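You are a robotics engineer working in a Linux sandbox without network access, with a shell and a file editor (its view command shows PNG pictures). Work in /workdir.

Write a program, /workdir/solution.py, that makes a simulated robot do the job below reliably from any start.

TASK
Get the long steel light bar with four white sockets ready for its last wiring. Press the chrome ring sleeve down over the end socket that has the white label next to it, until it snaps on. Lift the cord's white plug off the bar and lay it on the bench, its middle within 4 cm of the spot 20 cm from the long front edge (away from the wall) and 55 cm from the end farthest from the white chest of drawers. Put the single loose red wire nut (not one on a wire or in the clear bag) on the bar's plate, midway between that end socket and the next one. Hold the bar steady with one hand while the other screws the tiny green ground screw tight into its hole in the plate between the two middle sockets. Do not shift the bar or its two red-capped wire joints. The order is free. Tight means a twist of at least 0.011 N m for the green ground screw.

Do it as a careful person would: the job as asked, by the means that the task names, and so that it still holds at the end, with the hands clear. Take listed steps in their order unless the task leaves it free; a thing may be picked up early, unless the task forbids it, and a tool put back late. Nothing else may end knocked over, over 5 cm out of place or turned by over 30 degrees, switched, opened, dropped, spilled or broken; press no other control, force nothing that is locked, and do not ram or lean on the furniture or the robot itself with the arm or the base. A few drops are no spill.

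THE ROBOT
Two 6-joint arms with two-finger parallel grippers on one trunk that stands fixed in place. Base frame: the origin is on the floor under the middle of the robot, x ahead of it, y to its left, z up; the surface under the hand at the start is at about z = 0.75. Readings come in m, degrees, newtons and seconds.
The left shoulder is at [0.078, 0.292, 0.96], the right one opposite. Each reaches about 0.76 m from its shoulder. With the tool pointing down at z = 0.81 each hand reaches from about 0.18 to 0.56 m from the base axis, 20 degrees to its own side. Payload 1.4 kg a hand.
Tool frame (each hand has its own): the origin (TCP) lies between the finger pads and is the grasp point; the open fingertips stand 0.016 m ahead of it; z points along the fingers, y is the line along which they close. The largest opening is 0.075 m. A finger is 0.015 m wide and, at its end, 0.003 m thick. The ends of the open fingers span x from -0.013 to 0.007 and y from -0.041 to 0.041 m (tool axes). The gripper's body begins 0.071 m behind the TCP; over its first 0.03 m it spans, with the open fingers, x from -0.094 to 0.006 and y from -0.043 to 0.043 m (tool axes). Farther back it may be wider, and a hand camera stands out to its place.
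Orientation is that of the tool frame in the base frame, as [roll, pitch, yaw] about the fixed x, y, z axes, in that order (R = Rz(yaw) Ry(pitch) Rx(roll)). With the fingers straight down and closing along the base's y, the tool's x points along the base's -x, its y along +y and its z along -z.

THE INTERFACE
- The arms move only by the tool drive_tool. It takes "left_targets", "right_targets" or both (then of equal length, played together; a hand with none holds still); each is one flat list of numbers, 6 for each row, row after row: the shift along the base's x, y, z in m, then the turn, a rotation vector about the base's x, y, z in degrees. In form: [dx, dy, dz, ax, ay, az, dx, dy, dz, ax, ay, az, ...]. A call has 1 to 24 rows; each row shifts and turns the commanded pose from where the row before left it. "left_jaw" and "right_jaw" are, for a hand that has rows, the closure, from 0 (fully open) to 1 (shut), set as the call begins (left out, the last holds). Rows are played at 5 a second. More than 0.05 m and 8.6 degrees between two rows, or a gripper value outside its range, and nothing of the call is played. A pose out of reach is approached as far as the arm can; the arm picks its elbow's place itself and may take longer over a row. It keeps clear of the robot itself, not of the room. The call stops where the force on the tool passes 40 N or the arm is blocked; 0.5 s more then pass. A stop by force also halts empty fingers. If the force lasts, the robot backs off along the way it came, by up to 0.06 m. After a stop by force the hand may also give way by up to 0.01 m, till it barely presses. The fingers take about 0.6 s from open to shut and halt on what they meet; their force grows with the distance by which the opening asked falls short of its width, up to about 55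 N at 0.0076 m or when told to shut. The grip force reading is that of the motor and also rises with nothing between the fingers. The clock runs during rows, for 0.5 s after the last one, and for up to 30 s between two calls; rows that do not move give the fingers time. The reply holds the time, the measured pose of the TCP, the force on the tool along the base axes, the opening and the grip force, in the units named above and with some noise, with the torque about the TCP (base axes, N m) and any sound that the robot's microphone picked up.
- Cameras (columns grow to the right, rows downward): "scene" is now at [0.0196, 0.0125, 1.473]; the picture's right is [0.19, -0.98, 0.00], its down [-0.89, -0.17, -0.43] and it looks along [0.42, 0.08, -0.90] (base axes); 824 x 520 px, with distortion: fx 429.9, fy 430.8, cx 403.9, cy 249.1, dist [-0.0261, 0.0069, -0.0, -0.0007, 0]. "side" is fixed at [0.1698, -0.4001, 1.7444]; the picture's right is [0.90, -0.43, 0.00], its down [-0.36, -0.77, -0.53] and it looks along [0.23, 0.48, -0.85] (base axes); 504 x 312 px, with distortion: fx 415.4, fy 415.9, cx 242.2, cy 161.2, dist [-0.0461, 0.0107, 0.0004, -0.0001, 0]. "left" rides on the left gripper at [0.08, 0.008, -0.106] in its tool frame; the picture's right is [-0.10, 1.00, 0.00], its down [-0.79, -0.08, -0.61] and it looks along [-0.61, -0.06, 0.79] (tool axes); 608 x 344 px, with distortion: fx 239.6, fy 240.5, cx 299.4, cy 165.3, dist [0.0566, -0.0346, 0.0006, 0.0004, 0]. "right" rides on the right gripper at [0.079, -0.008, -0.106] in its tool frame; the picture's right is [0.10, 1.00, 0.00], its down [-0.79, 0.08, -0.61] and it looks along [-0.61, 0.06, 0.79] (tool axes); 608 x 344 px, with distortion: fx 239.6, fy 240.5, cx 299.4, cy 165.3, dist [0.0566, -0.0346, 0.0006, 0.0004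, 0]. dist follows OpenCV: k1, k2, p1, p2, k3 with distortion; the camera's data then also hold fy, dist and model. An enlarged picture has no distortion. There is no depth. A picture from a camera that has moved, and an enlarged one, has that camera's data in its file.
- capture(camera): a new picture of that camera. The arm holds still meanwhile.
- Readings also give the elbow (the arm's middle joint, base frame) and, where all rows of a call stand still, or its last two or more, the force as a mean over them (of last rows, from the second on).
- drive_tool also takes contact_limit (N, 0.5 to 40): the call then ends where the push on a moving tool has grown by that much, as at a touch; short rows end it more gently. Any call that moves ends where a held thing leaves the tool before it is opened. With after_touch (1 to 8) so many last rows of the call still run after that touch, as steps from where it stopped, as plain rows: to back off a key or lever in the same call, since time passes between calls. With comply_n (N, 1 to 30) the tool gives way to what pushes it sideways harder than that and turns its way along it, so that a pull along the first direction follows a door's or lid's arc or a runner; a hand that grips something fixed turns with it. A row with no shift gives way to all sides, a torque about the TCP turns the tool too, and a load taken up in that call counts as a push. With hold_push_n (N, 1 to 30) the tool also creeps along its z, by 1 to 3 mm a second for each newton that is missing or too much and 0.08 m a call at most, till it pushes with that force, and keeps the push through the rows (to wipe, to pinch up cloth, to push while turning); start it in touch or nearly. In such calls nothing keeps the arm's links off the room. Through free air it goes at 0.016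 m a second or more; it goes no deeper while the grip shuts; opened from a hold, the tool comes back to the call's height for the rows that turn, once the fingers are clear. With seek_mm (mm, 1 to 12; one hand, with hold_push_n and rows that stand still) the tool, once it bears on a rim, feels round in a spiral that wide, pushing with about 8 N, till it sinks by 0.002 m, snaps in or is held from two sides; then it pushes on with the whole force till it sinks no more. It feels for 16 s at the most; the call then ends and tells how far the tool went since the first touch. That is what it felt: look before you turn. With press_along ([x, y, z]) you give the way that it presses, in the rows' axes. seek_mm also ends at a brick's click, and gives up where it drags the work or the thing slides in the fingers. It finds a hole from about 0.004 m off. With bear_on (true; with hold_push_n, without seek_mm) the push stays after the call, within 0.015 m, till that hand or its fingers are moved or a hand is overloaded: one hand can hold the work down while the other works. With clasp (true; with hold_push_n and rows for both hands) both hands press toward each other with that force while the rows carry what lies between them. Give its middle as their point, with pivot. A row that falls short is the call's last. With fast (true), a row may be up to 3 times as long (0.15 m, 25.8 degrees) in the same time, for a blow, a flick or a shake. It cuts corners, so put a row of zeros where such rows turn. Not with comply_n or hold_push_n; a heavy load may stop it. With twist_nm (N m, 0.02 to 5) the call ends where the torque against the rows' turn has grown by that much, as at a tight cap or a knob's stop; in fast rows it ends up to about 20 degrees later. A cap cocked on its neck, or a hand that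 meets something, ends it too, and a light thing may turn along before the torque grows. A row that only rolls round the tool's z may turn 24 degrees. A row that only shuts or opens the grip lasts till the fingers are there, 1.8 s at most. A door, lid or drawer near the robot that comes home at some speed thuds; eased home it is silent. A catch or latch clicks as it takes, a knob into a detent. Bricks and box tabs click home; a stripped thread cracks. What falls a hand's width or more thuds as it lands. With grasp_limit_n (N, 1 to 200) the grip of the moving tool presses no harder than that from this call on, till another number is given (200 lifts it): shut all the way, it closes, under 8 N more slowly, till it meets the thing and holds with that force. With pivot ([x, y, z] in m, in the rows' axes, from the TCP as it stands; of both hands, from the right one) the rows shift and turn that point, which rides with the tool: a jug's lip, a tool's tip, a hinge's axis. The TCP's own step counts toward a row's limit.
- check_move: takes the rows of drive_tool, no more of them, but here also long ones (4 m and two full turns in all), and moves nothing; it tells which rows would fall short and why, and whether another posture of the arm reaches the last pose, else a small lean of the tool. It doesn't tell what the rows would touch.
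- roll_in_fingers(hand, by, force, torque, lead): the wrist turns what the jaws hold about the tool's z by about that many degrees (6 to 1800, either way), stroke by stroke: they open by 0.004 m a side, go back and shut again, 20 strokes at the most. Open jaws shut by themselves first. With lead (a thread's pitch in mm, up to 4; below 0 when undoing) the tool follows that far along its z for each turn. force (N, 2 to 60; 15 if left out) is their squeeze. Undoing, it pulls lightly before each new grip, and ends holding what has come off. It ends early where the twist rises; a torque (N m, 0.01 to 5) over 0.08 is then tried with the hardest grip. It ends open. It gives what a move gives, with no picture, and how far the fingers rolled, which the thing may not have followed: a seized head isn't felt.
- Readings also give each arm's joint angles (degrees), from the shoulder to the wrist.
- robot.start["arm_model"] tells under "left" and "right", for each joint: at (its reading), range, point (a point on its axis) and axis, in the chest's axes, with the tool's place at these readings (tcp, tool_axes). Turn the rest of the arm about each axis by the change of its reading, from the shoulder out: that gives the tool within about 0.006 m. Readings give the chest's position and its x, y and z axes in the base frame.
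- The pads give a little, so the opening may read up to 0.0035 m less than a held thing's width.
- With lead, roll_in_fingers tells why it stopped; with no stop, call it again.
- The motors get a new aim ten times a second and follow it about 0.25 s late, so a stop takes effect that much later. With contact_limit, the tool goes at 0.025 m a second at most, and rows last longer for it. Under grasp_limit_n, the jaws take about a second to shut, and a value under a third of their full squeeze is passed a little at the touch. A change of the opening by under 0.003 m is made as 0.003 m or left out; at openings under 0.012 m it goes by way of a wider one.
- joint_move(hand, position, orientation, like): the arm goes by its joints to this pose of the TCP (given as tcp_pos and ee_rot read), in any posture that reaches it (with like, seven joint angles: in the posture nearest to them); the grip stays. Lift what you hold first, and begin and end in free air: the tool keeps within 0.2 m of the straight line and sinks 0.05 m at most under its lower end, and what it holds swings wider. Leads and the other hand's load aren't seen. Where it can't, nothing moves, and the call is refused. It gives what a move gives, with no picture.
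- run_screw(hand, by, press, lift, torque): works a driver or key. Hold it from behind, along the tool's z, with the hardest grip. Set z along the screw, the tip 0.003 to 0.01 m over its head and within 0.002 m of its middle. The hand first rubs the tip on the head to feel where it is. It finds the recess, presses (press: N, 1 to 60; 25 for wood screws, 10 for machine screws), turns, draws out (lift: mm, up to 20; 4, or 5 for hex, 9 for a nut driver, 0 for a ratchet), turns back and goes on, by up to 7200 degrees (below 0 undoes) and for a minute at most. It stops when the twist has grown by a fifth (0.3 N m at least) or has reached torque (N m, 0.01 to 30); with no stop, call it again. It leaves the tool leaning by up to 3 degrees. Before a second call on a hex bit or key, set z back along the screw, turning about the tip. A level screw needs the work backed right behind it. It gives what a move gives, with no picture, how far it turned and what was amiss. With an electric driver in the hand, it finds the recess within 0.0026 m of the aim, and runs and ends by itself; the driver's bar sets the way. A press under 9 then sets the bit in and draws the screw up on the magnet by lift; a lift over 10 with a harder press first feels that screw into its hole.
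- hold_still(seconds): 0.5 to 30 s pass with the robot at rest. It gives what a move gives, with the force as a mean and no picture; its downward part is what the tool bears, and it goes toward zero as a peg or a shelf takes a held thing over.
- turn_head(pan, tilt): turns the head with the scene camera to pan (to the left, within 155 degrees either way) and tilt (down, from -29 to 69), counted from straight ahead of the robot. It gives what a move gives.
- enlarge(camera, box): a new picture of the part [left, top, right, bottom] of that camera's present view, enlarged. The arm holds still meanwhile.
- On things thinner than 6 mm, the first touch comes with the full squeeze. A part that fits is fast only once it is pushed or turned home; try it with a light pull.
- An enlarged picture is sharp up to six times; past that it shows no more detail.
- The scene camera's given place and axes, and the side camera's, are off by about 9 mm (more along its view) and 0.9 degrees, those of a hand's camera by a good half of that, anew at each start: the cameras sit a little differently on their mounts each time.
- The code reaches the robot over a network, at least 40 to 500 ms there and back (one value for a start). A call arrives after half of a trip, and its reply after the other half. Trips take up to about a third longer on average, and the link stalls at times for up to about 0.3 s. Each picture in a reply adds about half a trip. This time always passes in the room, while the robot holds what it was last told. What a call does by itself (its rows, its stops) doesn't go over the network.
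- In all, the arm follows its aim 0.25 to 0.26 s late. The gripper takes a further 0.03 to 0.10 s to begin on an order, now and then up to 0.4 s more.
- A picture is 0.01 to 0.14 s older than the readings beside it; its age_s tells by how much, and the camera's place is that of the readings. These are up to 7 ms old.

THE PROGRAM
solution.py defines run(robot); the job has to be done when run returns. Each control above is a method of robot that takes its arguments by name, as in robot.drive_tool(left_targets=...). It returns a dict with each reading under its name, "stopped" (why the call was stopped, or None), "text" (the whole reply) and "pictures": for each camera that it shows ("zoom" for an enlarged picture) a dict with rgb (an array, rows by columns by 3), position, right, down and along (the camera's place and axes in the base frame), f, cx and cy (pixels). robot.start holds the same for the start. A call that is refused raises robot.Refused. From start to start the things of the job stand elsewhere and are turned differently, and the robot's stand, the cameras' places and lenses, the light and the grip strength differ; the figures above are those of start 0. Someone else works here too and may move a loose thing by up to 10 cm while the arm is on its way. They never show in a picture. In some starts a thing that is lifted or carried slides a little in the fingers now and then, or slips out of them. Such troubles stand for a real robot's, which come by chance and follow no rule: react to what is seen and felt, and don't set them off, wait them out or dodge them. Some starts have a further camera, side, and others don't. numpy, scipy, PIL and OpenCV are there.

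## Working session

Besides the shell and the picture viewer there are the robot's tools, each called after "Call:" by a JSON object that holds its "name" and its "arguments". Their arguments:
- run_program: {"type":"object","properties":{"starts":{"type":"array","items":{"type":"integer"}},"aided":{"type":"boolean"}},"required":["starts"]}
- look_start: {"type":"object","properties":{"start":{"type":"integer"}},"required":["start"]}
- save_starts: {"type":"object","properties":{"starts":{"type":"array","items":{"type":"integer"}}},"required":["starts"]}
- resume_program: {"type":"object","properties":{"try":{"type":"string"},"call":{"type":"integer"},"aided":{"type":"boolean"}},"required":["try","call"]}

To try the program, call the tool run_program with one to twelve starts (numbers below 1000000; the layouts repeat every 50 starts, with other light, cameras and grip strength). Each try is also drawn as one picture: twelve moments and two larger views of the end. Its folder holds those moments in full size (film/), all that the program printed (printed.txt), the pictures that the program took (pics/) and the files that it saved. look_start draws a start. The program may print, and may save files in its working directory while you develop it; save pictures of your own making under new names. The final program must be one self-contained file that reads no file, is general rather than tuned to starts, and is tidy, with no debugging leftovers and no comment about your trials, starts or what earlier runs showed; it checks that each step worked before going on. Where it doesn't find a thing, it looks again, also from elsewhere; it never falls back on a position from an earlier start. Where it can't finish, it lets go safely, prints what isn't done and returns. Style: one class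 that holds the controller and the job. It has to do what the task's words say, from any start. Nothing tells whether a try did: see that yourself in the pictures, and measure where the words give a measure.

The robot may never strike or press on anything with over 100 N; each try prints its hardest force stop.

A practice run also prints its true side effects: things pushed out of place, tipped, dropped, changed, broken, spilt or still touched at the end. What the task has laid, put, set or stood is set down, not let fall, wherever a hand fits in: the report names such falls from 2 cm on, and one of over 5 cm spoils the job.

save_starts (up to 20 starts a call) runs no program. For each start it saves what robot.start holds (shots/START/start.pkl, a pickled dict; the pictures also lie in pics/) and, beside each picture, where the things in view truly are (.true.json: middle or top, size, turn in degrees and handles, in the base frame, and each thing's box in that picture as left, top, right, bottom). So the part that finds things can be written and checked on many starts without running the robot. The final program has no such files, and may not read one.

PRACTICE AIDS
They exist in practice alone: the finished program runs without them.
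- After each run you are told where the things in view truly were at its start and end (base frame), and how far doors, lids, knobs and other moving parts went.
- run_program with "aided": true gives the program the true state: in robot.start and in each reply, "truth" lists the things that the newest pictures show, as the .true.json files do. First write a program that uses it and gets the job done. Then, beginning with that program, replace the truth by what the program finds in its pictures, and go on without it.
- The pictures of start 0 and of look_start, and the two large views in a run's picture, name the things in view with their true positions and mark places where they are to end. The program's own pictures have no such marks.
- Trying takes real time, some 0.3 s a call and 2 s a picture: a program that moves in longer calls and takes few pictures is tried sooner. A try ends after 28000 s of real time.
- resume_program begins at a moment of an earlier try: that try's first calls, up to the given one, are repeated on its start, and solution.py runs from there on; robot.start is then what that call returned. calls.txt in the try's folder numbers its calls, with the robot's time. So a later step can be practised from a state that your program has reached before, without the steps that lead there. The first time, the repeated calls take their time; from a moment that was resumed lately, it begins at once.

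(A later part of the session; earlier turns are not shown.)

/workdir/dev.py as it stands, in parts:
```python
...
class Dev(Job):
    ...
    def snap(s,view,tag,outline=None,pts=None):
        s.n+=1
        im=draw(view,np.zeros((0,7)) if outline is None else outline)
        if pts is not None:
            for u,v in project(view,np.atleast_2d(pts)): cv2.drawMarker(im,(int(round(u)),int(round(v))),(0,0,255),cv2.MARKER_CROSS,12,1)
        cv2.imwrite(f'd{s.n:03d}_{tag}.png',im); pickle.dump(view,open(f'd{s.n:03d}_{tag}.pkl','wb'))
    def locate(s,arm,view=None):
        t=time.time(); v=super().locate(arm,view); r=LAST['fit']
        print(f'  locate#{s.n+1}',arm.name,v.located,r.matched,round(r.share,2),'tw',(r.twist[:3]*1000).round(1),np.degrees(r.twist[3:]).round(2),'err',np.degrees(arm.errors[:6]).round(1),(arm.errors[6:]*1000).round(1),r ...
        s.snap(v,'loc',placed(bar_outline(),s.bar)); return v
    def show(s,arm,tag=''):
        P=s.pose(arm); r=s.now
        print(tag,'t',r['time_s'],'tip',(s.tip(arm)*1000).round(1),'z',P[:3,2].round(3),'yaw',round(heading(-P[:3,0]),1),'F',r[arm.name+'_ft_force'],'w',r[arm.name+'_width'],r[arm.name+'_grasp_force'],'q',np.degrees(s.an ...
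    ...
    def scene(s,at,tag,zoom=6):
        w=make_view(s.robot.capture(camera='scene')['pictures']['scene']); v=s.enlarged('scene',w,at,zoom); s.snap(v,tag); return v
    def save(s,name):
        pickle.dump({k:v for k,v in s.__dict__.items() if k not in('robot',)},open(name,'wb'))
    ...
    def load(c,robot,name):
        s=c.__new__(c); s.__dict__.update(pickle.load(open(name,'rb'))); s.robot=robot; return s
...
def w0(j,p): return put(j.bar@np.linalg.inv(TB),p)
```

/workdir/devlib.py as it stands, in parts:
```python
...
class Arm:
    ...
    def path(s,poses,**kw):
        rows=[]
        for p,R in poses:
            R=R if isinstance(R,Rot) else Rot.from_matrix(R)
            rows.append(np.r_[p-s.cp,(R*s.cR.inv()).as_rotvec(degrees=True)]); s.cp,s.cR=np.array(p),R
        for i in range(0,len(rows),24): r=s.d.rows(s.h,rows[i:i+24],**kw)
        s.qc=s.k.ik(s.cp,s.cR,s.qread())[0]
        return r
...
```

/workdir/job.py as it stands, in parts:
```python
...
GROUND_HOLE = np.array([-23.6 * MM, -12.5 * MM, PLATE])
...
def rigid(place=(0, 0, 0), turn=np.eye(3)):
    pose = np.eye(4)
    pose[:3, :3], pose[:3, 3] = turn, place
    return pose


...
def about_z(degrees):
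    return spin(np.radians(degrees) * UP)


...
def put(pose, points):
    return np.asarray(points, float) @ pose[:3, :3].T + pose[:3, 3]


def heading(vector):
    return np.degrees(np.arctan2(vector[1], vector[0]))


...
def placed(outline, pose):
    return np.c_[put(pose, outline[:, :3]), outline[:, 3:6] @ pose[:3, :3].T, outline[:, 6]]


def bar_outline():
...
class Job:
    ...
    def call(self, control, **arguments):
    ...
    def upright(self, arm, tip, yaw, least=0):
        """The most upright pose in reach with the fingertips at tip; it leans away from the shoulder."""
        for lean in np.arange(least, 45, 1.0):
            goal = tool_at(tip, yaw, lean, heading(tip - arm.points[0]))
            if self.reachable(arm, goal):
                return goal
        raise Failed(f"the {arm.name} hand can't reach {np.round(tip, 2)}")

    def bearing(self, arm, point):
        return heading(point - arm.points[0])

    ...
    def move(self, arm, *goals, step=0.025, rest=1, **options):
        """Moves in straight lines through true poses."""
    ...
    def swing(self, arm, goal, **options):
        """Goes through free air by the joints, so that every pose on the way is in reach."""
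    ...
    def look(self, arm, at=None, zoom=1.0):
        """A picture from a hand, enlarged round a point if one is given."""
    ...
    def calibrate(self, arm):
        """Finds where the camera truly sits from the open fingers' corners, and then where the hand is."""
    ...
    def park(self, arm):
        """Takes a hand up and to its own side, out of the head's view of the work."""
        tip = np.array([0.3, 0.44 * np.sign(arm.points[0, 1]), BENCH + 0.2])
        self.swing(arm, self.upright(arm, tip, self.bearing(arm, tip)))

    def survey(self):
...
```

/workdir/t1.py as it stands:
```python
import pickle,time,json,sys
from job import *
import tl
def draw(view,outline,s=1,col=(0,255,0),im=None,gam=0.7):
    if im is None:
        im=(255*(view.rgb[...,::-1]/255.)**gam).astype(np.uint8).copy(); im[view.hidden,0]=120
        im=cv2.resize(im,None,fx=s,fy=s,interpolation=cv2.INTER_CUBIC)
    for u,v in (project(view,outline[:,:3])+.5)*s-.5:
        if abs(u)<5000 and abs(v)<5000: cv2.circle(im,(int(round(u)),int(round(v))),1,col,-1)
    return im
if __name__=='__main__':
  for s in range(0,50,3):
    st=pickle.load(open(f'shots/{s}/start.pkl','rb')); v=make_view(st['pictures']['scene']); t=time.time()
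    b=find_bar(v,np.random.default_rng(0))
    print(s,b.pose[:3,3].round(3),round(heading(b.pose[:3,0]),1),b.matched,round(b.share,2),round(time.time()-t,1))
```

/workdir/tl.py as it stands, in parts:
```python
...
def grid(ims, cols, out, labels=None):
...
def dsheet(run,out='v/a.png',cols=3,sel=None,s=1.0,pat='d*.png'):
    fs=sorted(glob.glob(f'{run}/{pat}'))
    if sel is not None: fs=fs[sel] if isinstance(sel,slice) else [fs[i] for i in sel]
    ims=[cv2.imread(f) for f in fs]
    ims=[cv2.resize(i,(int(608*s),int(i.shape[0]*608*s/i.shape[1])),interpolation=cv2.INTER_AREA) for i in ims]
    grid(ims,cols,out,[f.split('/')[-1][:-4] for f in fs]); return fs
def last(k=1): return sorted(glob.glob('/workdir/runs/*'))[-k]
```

View /workdir/v/a.png

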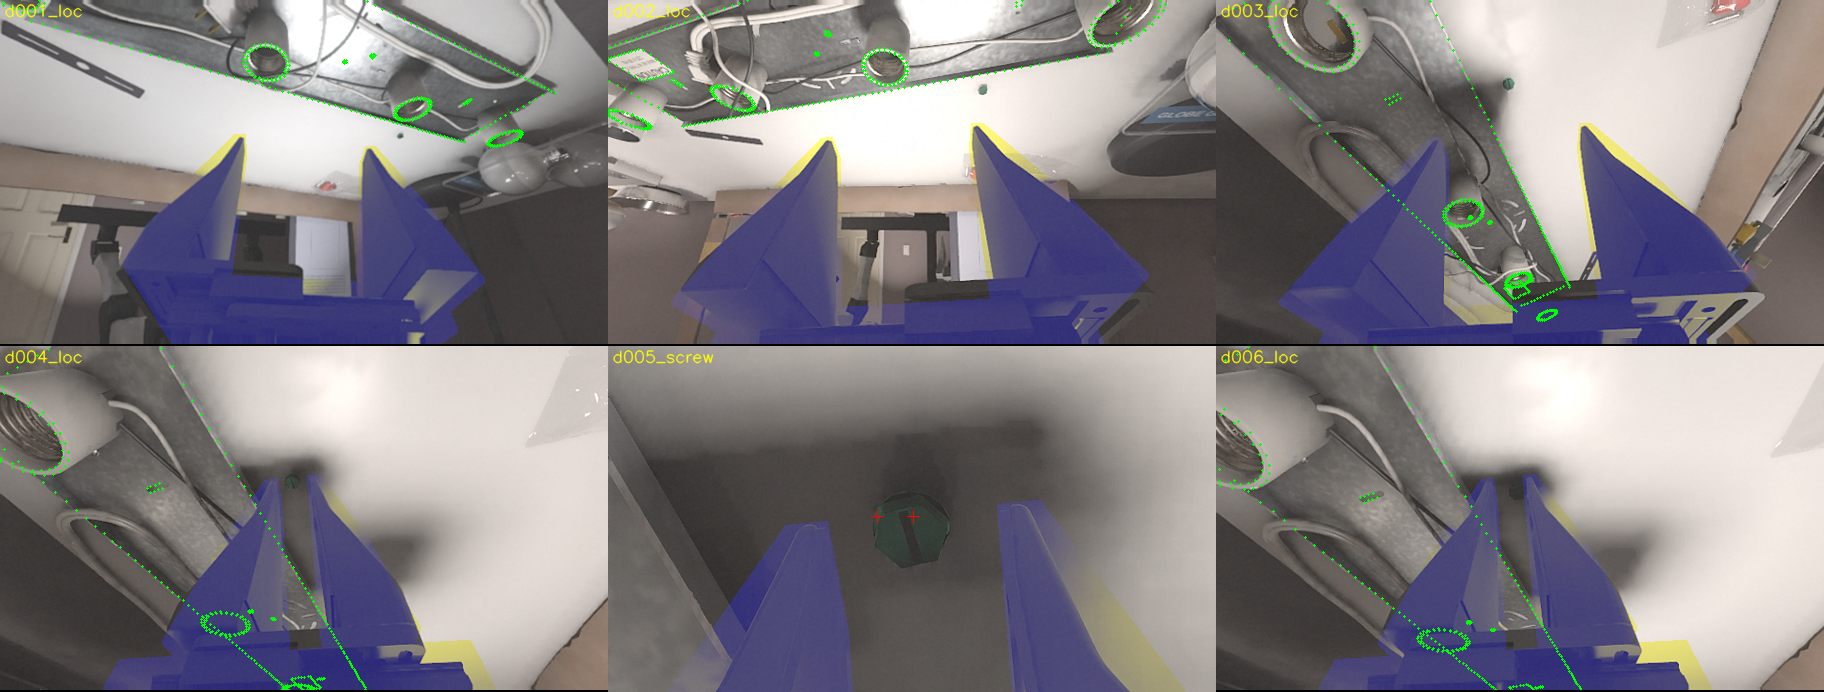

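```bash
cd /workdir; cat > t4.py <<'EOF'
from dev import *
from tl import *
bar=rigid([.5202,.0827,.75],about_z(-83.161))
ims=[]
for n in ('d002_loc','d003_loc','d004_loc'):
    v=pickle.load(open(f'runs/012_start0/{n}.pkl','rb')); v.hidden[:]=False
    ims.append(draw(v,placed(bar_outline(),bar),2.5)[:640,:1000])
v=pickle.load(open(f'runs/011_start0/d003_loc.pkl','rb')); v.hidden[:]=False
ims.append(draw(v,placed(bar_outline(),rigid([.5204,.0828,.75],about_z(-83.15))),2.5)[:640,:1000])
grid(ims,2,'v/a.png')
EOF
python3 t4.py
```

```text
(no output)
```

View /workdir/v/a.png

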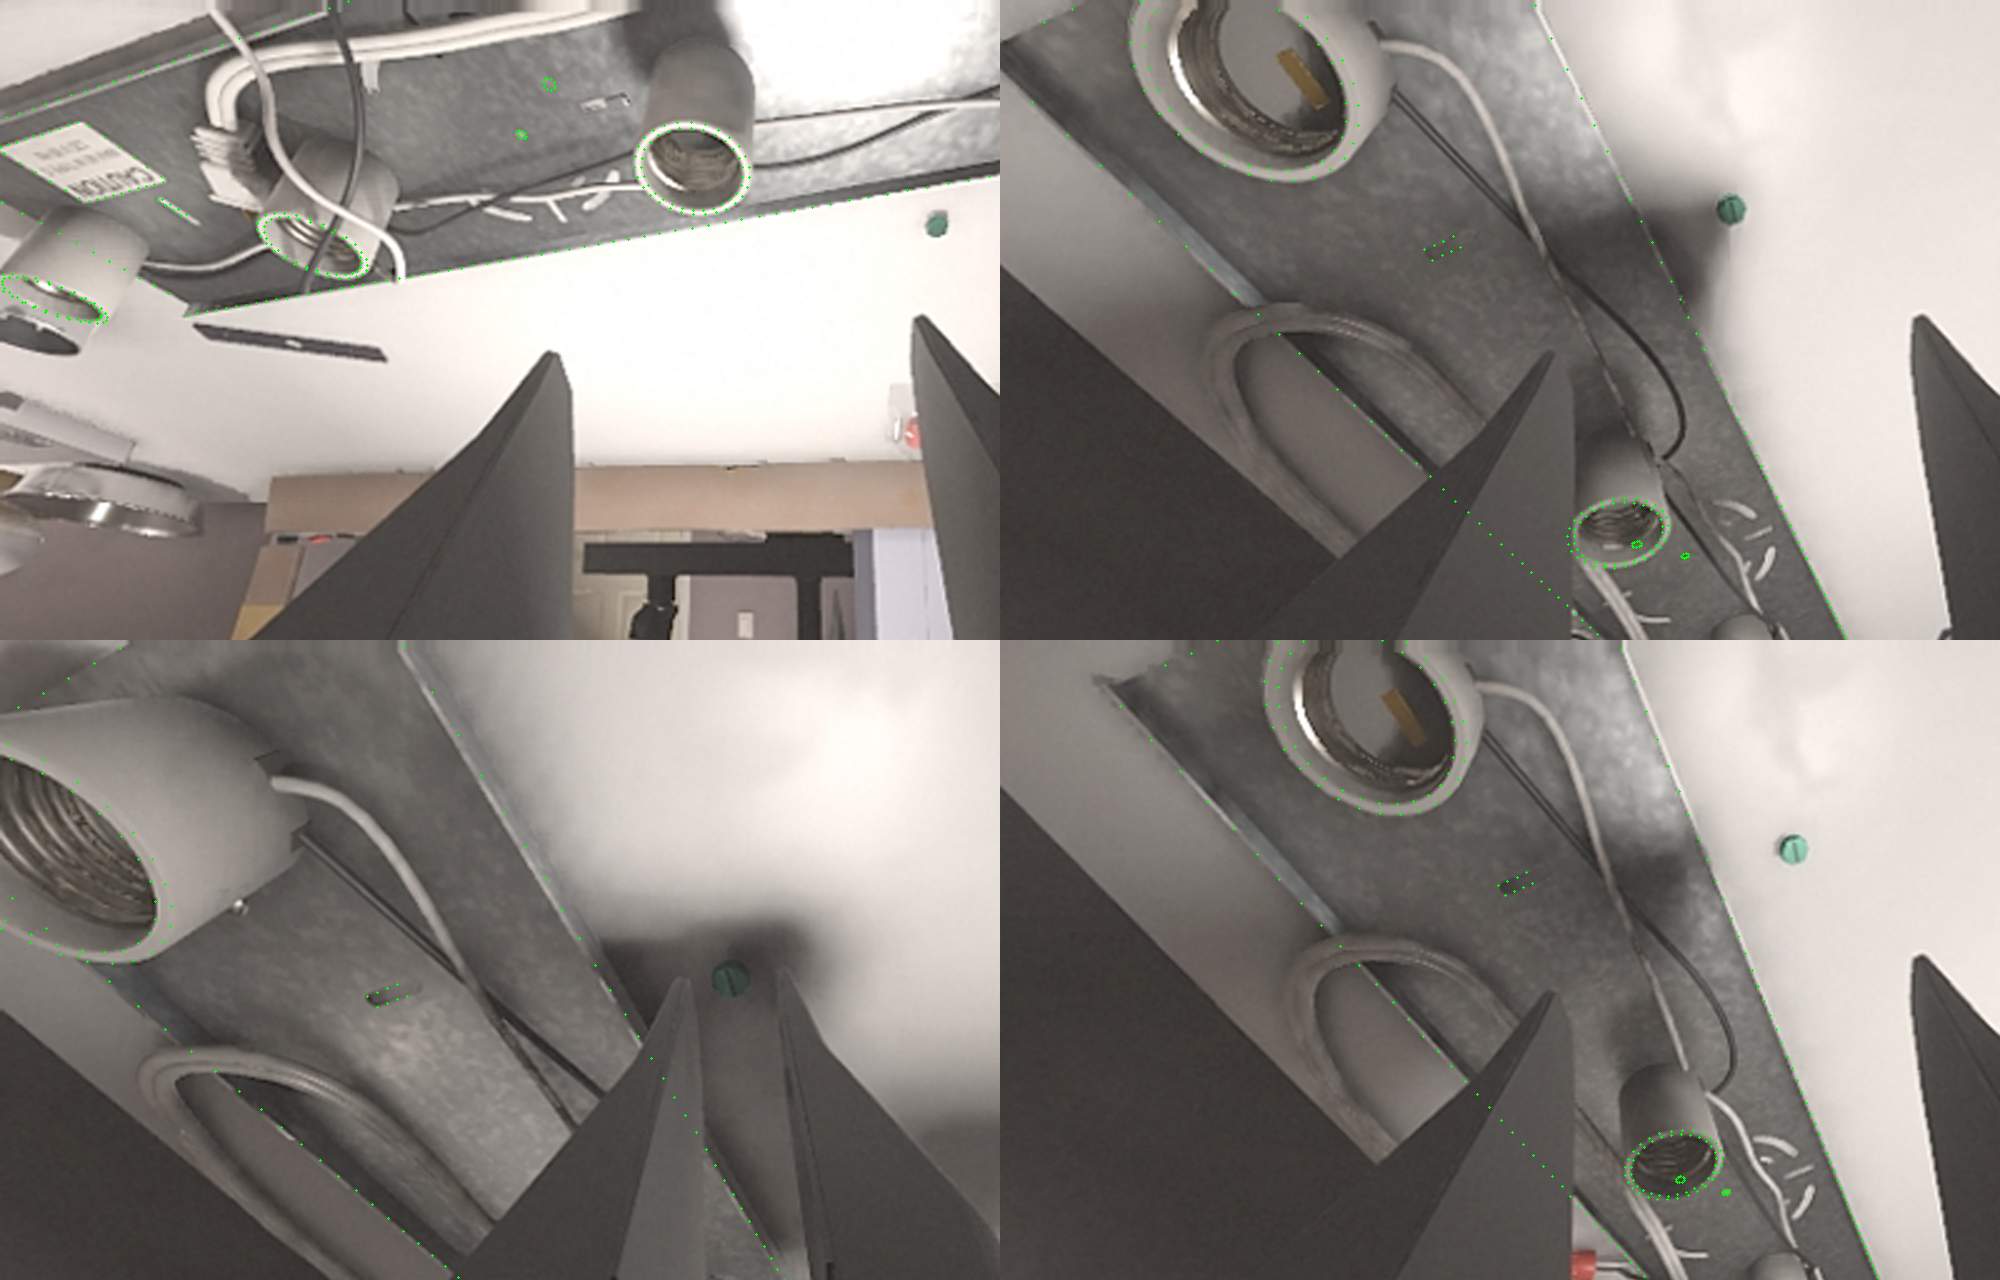

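```bash
cd /workdir; cat ba.py | head -60; python3 - <<'EOF'
import json,glob
f=sorted(glob.glob('/workdir/shots/0/pics/*scene.true.json'))[0]
j=json.load(open(f)); j=j if isinstance(j,list) else j.get('things')
for t in j[:7]: print(t)
EOF
cat > solution.py <<'EOF'
import sys
sys.path.insert(0,'/workdir')
from dev import *
def run(robot):
    j=Dev(robot); L=j.left; R=j.right
    j.survey(); print(j.bar, heading(j.bar[:3,0]))
    j.calibrate(R); j.park(R)
    j.calibrate(L)
    j.call('hold_still',seconds=0.5); j.save('state.pkl')
    s=w0(j,[0.57,0.22,0.75]); h=put(j.bar,GROUND_HOLE)
    for yaw,z in ((0,.07),(-90,.055),(-60,.03),(0,.03),(60,.03),(90,.02)):
        j.swing(L,j.upright(L,h+[0,0,z],j.bearing(L,h)+yaw),width=0.008); j.locate(L); j.show(L)
        j.snap(j.look(L,h,2.2),'hole',placed(bar_outline(),j.bar))
    j.snap(j.look(L,h,6),'hole',placed(bar_outline(),j.bar))
    j.move(L,j.upright(L,h+[0,0,.07],j.bearing(L,h)+90,10))
    for k,(yaw,z) in enumerate(((90,.07),(90,.02),(45,.02),(0,.02),(-45,.02))):
        j.swing(L,j.upright(L,s+[0,0,z],j.bearing(L,s)+yaw,15 if k==0 else 0),width=0.02); j.locate(L); j.show(L)
        j.snap(j.look(L,s+[0,0,.004],9),'screw',pts=s)
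EOF
```

```text
from trk import *
import sys
log=pickle.load(open('runs/007_start0/log.pkl','rb'))
P=dict(PAR); P['H']=39.; P['F']=9.
views=[]
for i,(tag,p,L) in enumerate(log):
    if tag in('left','right') and i not in(28,46,26):
        pz=log[i+1][1]; views.append(dict(i=i,tag=tag,piv=np.array(L[tag+'_tcp_pos']),ims=[(p,Edges(p,gmask(p,tag,p))),(pz,Edges(pz,gmask(pz,tag,p)))],sd=np.array([.005,.005,.005,.03,.03,.04])))
views.append(dict(i=3,tag='scene',piv=log[3][1]['position'],ims=[(log[i][1],Edges(log[i][1])) for i in (3,4,5,6,7)],sd=np.array([.008,.008,.008,.012,.012,.012])))
free=[k for k in P if k not in('sp','zp')]
for rnd in range(3):
    X,T,ids=model(P); w=weights(ids)
    for v in views:
        v['x']=search(*v['ims'][0],X,T,w,v['piv'],v['sd'],np.random.default_rng(rnd)) if v['tag']!='scene' or rnd==0 else v['x']
    for rad in (4,3,3,2,2,1.5,1.5):
        X,T,ids=model(P); dX=[(model({**P,k:P[k]+.1})[0]-X)/.1 for k in free]
        n=len(free)+6*len(views); H=np.zeros((n,n)); b=np.zeros(n); H[:len(free),:len(free)]+=np.eye(len(free))/1.0**2; good=tot=0
        for vi,v in enumerate(views):
            idx=np.r_[np.arange(len(free)),len(free)+6*vi+np.arange(6)]; x=v['x']; piv=v['piv']; v['g']=[]
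            for p,E in v['ims']:
                zf=1 if 'dist' in p else (1.3 if v['tag']!='scene' else 2)
                m,nn,ok,vis=measure(apply(p,x,piv),E,X,T,rad*zf)
                if ok.sum()<5: continue
                xs=np.vstack([x,x+np.eye(6)*1e-3]); r=((pix(p,tocam(p,X[ok],xs,piv))-m[ok])*nn[ok]).sum(2)
                Jp=[(((pix(p,tocam(p,(X+.5*d)[ok],x[None],piv))-m[ok])*nn[ok]).sum(2)[0]-r[0])/.5 for d in dX]
                J=np.c_[np.array(Jp).T,(r[1:]-r[0]).T/1e-3]; W=w[ok]/(1+(r[0]/(rad*zf/3))**2)/0.7**2
                H[np.ix_(idx,idx)]+=J.T@(J*W[:,None]); b[idx]+=J.T@(W*r[0]); v['g'].append(round((abs(r[0])<.7).sum()/vis.sum(),2))
            j=idx[-6:]; H[j,j]+=1/v['sd']**2; b[j]+=x/v['sd']**2
        dx=-np.linalg.solve(H,b)
        for k,dd in zip(free,dx): P[k]+=dd
        for vi,v in enumerate(views): v['x']=v['x']+dx[len(free)+6*vi:][:6]
    print({k:round(float(x),2) for k,x in P.items()})
X,T,ids=model(P)
for v in views: print(v['i'],v['tag'],(v['x'][:3]*1000).round(1),np.degrees(v['x'][3:]).round(2),[float(g) for g in v['g']])
pickle.dump((P,[(v['i'],v['x'],v['piv']) for v in views]),open('ba7.pkl','wb'))
sel=[v for v in views if v['i'] in(12,14,18,36,38)]
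grid([draw(apply(v['ims'][1][0],v['x'],v['piv']),X,1.4) for v in sel]+[draw(apply(views[-1]['ims'][2][0],views[-1]['x'],views[-1]['piv']),X)[:481]],2,'v/a.png')
{'name': 'fourth lampholder', 'centre': [0.529, -0.147, 0.767], 'moves': 'turns', 'axis': [0.0, 0.0, 1.0], 'pivot': [0.529, -0.147, 0.75], 'now': 0.0, 'shut_open': [-2.0, 2.0], 'box': [514, 163, 536, 188]}
{'name': 'extension cord plug', 'centre': [0.506, -0.038, 0.76], 'size': [0.023, 0.015, 0.05], 'yaw': -121.0, 'tilt': 90, 'foot_top_z': [0.752, 0.767], 'box': [457, 171, 478, 192]}
{'name': 'bench top', 'top': [0.46, -0.11, 0.75], 'size': [1.7, 0.69], 'yaw': -90.0}
{'name': 'spare wire nut', 'centre': [0.312, -0.083, 0.762], 'size': [0.014, 0.014, 0.024], 'yaw': -38.0, 'tilt': 0, 'foot_top_z': [0.75, 0.774], 'box': [476, 270, 485, 281]}
{'name': 'light bar last gap', 'top': [0.514, -0.076, 0.752], 'size': [0.1, 0.08], 'yaw': -84.0}
{'name': 'vanity light bar', 'centre': [0.507, 0.069, 0.76], 'size': [0.482, 0.106, 0.02], 'yaw': -84.0, 'tilt': 0, 'foot_top_z': [0.75, 0.77], 'box': [290, 145, 537, 205]}
{'name': 'wire nut', 'centre': [0.428, 0.068, 0.757], 'size': [0.014, 0.014, 0.024], 'yaw': -127.0, 'tilt': 90, 'foot_top_z': [0.75, 0.764], 'box': [402, 201, 415, 213]}
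```

Call:
{"name": "run_program", "arguments": {"starts": [0], "aided": true}}

```text
start 0: the program ran to its end; ended at 85 s after 48 calls; force stops 0; side effects: none; picture: runs/013_start0/film.png
truly, at the start (base frame, m): fourth lampholder middle [0.529, -0.147, 0.767], turned to 0.0 degrees (shut -2.0, open 2.0); extension cord plug middle [0.506, -0.038, 0.76], turned -121.0 degrees; bench top top [0.46, -0.11, 0.75], turned -90.0 degrees; spare wire nut middle [0.312, -0.083, 0.762], turned -38.0 degrees; light bar last gap top [0.514, -0.076, 0.752], turned -84.0 degrees; vanity light bar middle [0.507, 0.069, 0.76], turned -84.0 degrees; wire nut middle [0.428, 0.068, 0.757], turned -127.0 degrees; black wire splice middle [0.437, 0.062, 0.757], turned -127.0 degrees; wire nut middle [0.418, 0.044, 0.757], turned -152.0 degrees; white wire splice middle [0.423, 0.035, 0.757], turned -152.0 degrees; second lampholder middle [0.499, 0.142, 0.767], turned to 0.0 degrees (shut -2.0, open 2.0); white lead middle [0.494, 0.016, 0.78]; black lead middle [0.501, 0.012, 0.784]; live cord tail middle [0.447, 0.001, 0.753]; plug-in lampholder middle [0.49, -0.645, 0.803], turned -90.0 degrees; neutral cord tail middle [0.431, -0.015, 0.753]
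truly, at the end (base frame, m): fourth lampholder middle [0.529, -0.147, 0.767], turned to 0.0 degrees (shut -2.0, open 2.0); extension cord plug middle [0.506, -0.038, 0.76], turned -121.0 degrees; bench top top [0.46, -0.11, 0.75], turned -90.0 degrees; spare wire nut middle [0.312, -0.083, 0.762], turned -38.0 degrees; light bar last gap top [0.514, -0.076, 0.752], turned -84.0 degrees; vanity light bar middle [0.507, 0.069, 0.76], turned -84.0 degrees; green ground screw middle [0.57, 0.22, 0.753], turned -90.0 degrees; first lampholder middle [0.485, 0.286, 0.767], turned to 0.0 degrees (shut -2.0, open 2.0); second lampholder middle [0.499, 0.142, 0.767], turned to 0.0 degrees (shut -2.0, open 2.0); globe bulb middle [0.509, 0.391, 0.791], turned 88.0 degrees; hardware bag middle [0.74, 0.281, 0.758]; spare wire nut middle [0.759, 0.224, 0.756], turned 106.0 degrees; mounting screw middle [0.762, 0.211, 0.753], turned 179.0 degrees; spare wire nut middle [0.766, 0.239, 0.756], turned 75.0 degrees; black wire splice middle [0.437, 0.062, 0.757], turned -127.0 degrees; wire nut middle [0.428, 0.068, 0.757], turned -127.0 degrees
truly, parts that move: fourth lampholder turns from -2 (shut) to 2 (open) degrees: 0 at the start, 0 to 0 on the way, 0 at the end; second lampholder turns from -2 (shut) to 2 (open) degrees: 0 at the start, 0 to 0 on the way, 0 at the end; reset button slides from 0 (shut) to 3 (open) mm: -0 at the start, -0 to -0 on the way, -0 at the end; test button slides from 0 (shut) to 3 (open) mm: -0 at the start, -0 to -0 on the way, -0 at the end; power block switch turns from -12 (shut) to 12 (open) degrees: -12 at the start, -12 to -12 on the way, -12 at the end; first lampholder turns from -2 (shut) to 2 (open) degrees: 0 at the start, 0 to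 0 on the way, 0 at the end; third lampholder turns from -2 (shut) to 2 (open) degrees: 0 at the start, 0 to 0 on the way, 0 at the end; desk lamp swivel turns from -60 (shut) to 60 (open) degrees: 0 at the start, 0 to 0 on the way, 0 at the end
0.1 -0.7  0.8 -2.3] [ 5.9  7.4 -1.7] 1.3
 t 43.5 tip [501.9 105.1 795.4] z [-0.011  0.02  -1.   ] yaw -113.7 F [6.0, -2.2, -0.7] w 0.0083 0.1 q [ 30.  57.  58.  66.  91. -83.] None
  locate#7 left True 93 0.9 tw [0.8 2.4 0.1] [0.16 0.3  0.28] err [-0.2 -0.1 -0.3 -0.9  0.9 -2.1] [ 5.4  9.1 -2. ] 1.1
 t 47.3 tip [506.3 100.7 792.8] z [ 0.025 -0.004 -1.   ] yaw -85.4 F [-5.8, 3.0, 0.7] w 0.0083 0.1 q [ 30.  63.  48.  68.  91. -56.] None
  locate#9 left True 186 0.63 tw [-1.  -0.1  0.1] [0.16 0.21 0.03] err [-0.3 -0.  -0.5 -1.1  0.8 -2.2] [ 5.2  9.2 -2.1] 1.6
 t 52.6 tip [504.2 103.  776.5] z [-0.001 -0.007 -1.   ] yaw -23.2 F [-2.0, 0.5, 0.4] w 0.0083 0.0 q [25. 76. 25. 79. 90.  2.] None
  locate#11 left True 156 0.61 tw [ 0.6 -0.4 -0.4] [-0.16 -0.23  0.01] err [-0.2  0.  -0.5 -0.9  0.9 -2.2] [ 5.7  9.5 -1.3] 1.4
 t 57.8 tip [502.9 105.5 775.7] z [-0.013 -0.001 -1.   ] yaw 36.1 F [6.6, -1.8, -1.1] w 0.0083 0.1 q [20. 65. 48. 68. 90. 57.] None
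  locate#13 left True 78 0.67 tw [ 1.7 -0.3 -0.9] [-0.03 -0.06 -0.11] err [-0.2 -0.2 -0.  -1.1  0.9 -2.1] [ 4.8  9.2 -0.1] 1.1
 t 61.5 tip [502.7 104.1 772.6] z [-0.002  0.01  -1.   ] yaw 66.4 F [5.8, -2.6, -0.8] w 0.0083 0.1 q [20. 58. 62. 60. 91. 86.] None
  locate#16 left True 68 0.59 tw [ 1.2  0.9 -1.7] [-0.04 -0.1   0.05] err [-0.2 -0.3 -0.  -0.8  0.9 -2.2] [4.4 8.1 0.7] 0.9
 t 66.5 tip [583.2 231.5 829.8] z [ 0.272 -0.037 -0.962] yaw 82.8 F [2.1, -0.8, 0.3] w 0.0203 0.1 q [ 3. 47. 72. 45. 89. 86.] None
  locate#18 left True 75 0.69 tw [-1.6 -0.9  0.2] [ 0.24  0.29 -0.26] err [-0.4 -0.3 -0.1 -1.1  0.7 -2.1] [4.3 8.1 0.3] 1.2
 t 70.5 tip [580.8 234.7 773. ] z [ 0.014 -0.012 -1.   ] yaw 83.2 F [-6.3, 1.1, 0.4] w 0.0203 0.0 q [ 3. 70. 39. 70. 89. 86.] None
  locate#20 left False 45 0.67 tw [-2.1 -1.   0.2] [0.12 0.32 0.05] err [-0.4 -0.3 -0.1 -1.1  0.7 -2.1] [4.3 8.1 0.3] 1.3
 t 74.8 tip [583.5 236.5 769.6] z [ 0.093 -0.002 -0.996] yaw 38.7 F [-3.7, 0.1, 1.9] w 0.0203 0.1 q [ 5. 80. 19. 76. 90. 43.] None
  locate#22 left True 53 0.77 tw [ 0.8 -2.6  1. ] [-0.03 -0.01 -0.05] err [-0.6 -0.1 -0.3 -1.   0.7 -2.3] [ 3.1  8.6 -0.1] 0.8
 t 79.6 tip [579.  236.9 765.8] z [ 0.137 -0.005 -0.991] yaw -7.3 F [-2.8, 0.1, 0.2] w 0.0203 0.0 q [ 8. 77. 25. 70. 91.  1.] None
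  locate#24 left True 121 0.57 tw [ 0.3 -0.2  1.3] [ 0.77 -0.4  -0.38] err [-0.8 -0.2 -0.  -1.  -0.2 -2. ] [ 4.2  9.2 -0.5] 1.4
 t 83.9 tip [578.8 237.3 762.4] z [ 0.086 -0.019 -0.996] yaw -51.9 F [-8.6, 2.3, 0.4] w 0.0203 0.1 q [ 11.  77.  27.  71.  90. -41.] None
```

```bash
cd /workdir; python3 -c "
from tl import *
dsheet(last(),sel=slice(2,None),cols=4,s=0.8)"; grep -n hold_still $(ls -d runs/* | tail -1)/calls.txt
```

```text
13:13 32.3 s hold_still
```

View /workdir/v/a.png

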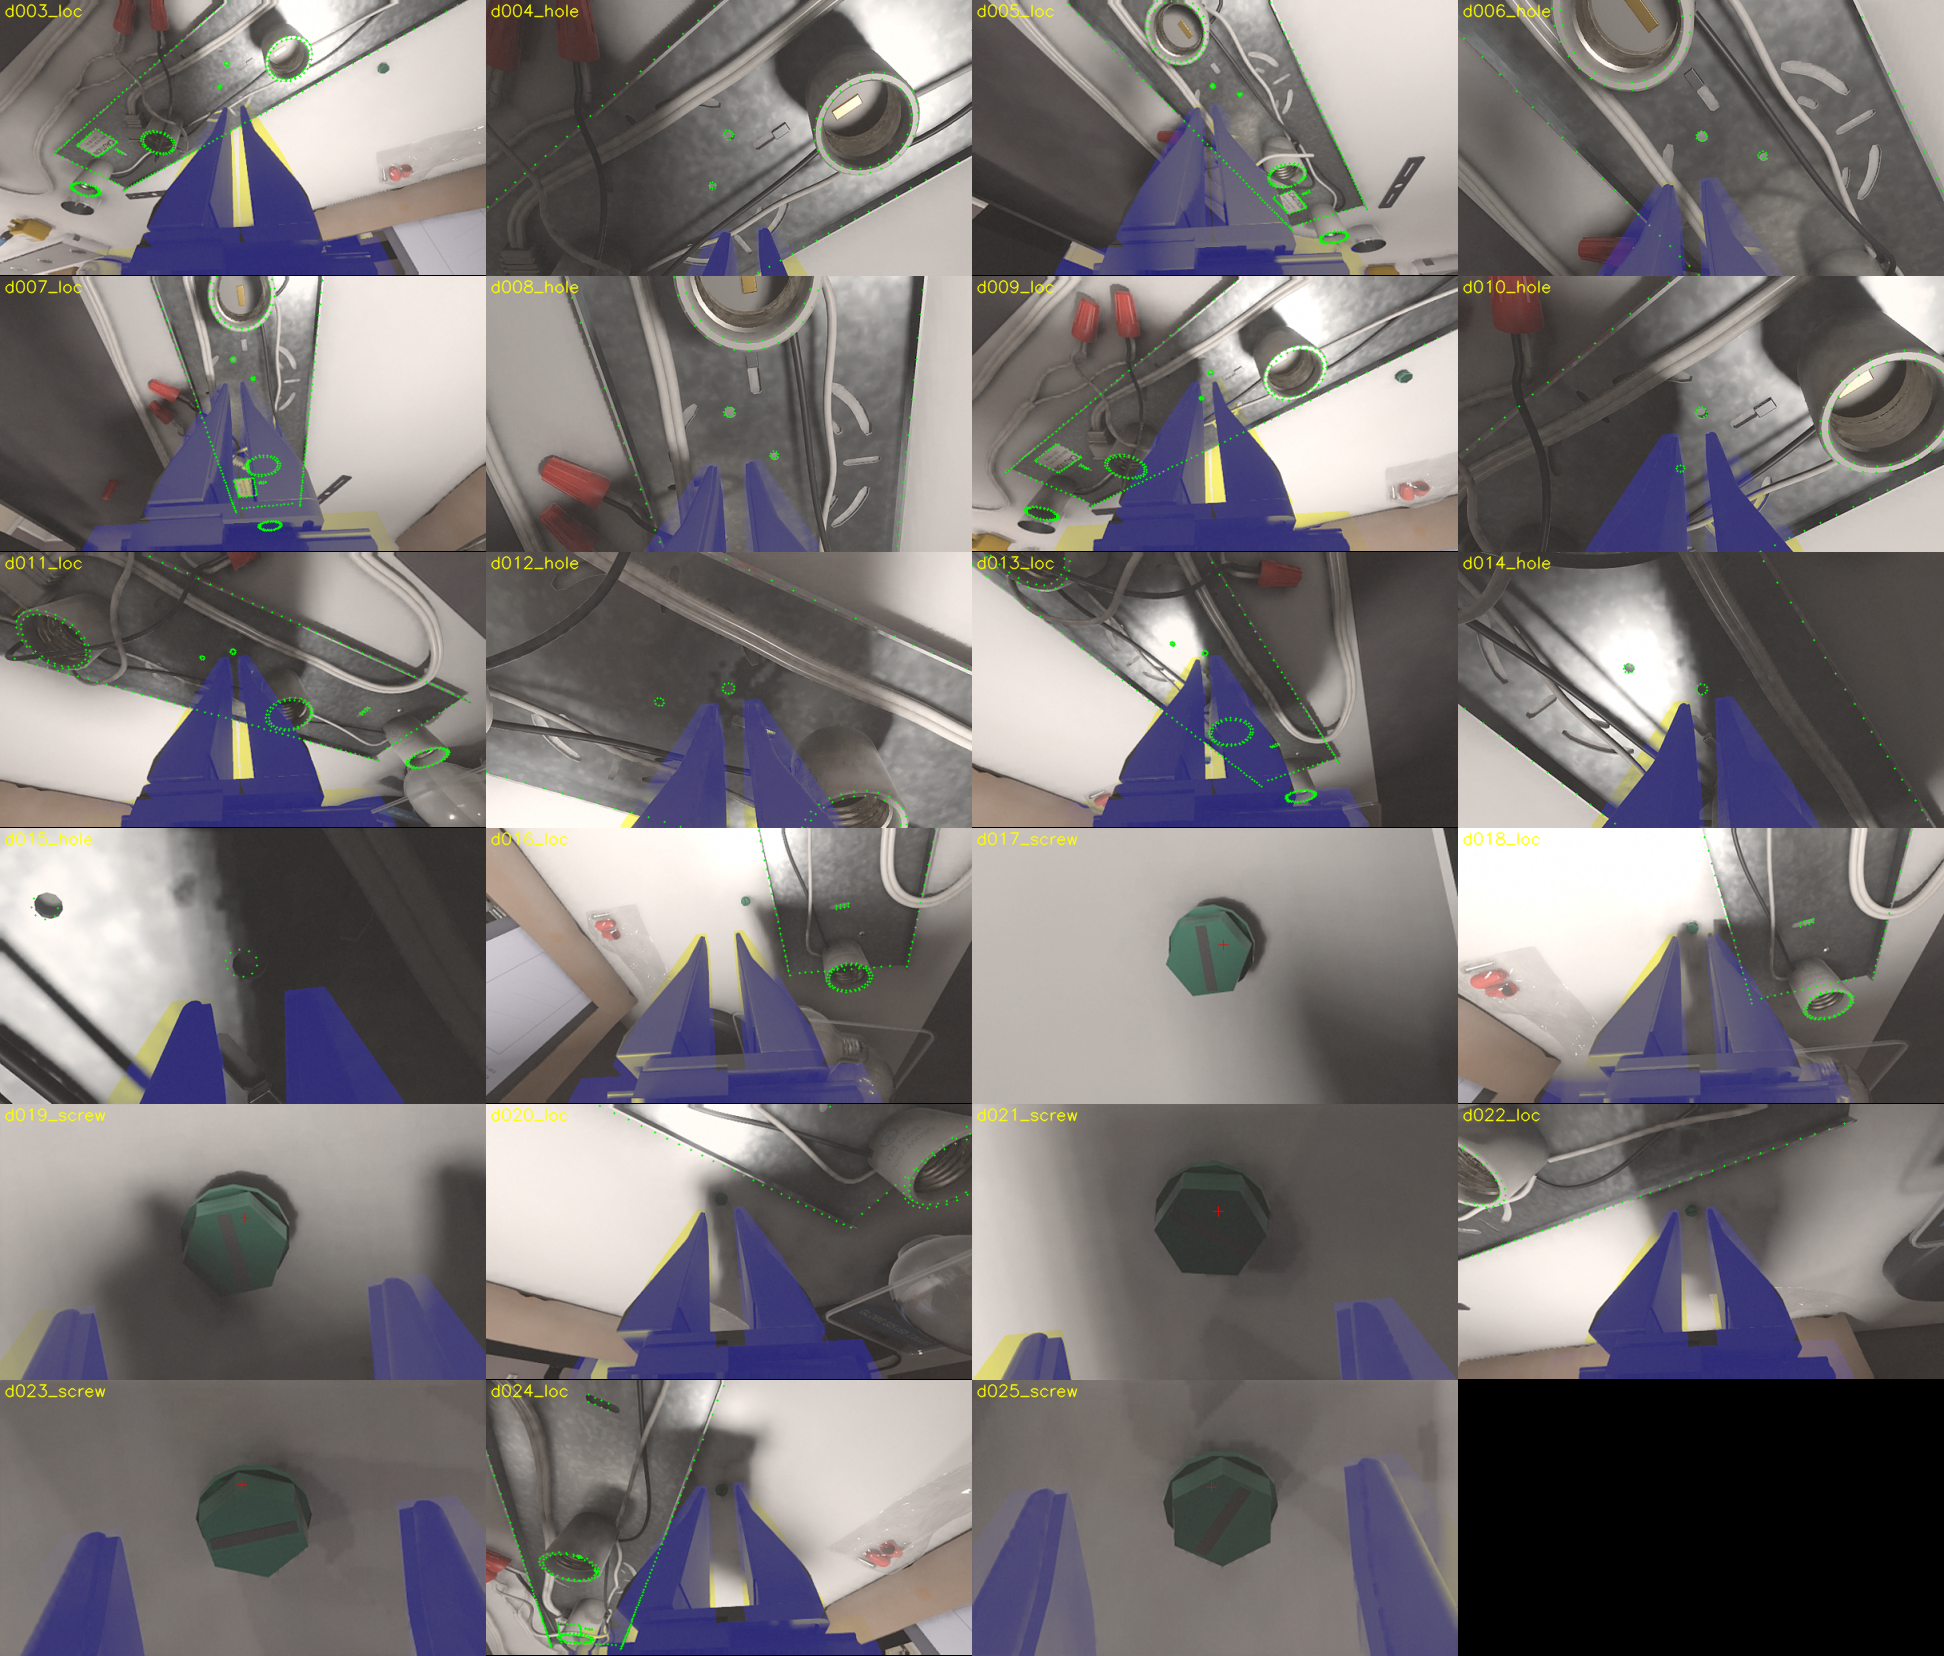

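```bash
cd /workdir; cat > t4.py <<'EOF'
from dev import *
from tl import *
ims=[]
for n in ('d017_screw','d019_screw','d021_screw','d023_screw','d025_screw'):
    v=pickle.load(open(f'runs/013_start0/{n}.pkl','rb'))
    im=v.rgb[70:290,194:414,::-1].astype(float); im=np.clip(im/np.percentile(im,80),0,1)**.6*255
    ims.append(cv2.resize(im.astype(np.uint8),None,fx=2.5,fy=2.5,interpolation=cv2.INTER_CUBIC)); print(v.rgb[170:180,300:330].mean((0,1)),v.rgb[60:70,300:310].mean((0,1)))
v=pickle.load(open(f'runs/013_start0/d009_loc.pkl','rb'))
ims.append(cv2.resize(v.rgb[100:150,515:565,::-1],None,fx=11,fy=11,interpolation=cv2.INTER_CUBIC))
grid(ims,3,'v/a.png')
EOF
python3 t4.py
```

```text
[40.6933 65.8767 53.6333] [156.77 148.84 142.88]
[34.9667 51.26   42.2633] [151.34 143.57 138.04]
[27.6833 26.5    25.1067] [48.58 45.29 42.29]
[29.4933 43.6667 36.6733] [66.16 61.14 57.34]
[33.5367 33.8133 30.4733] [61.91 57.57 54.92]
```

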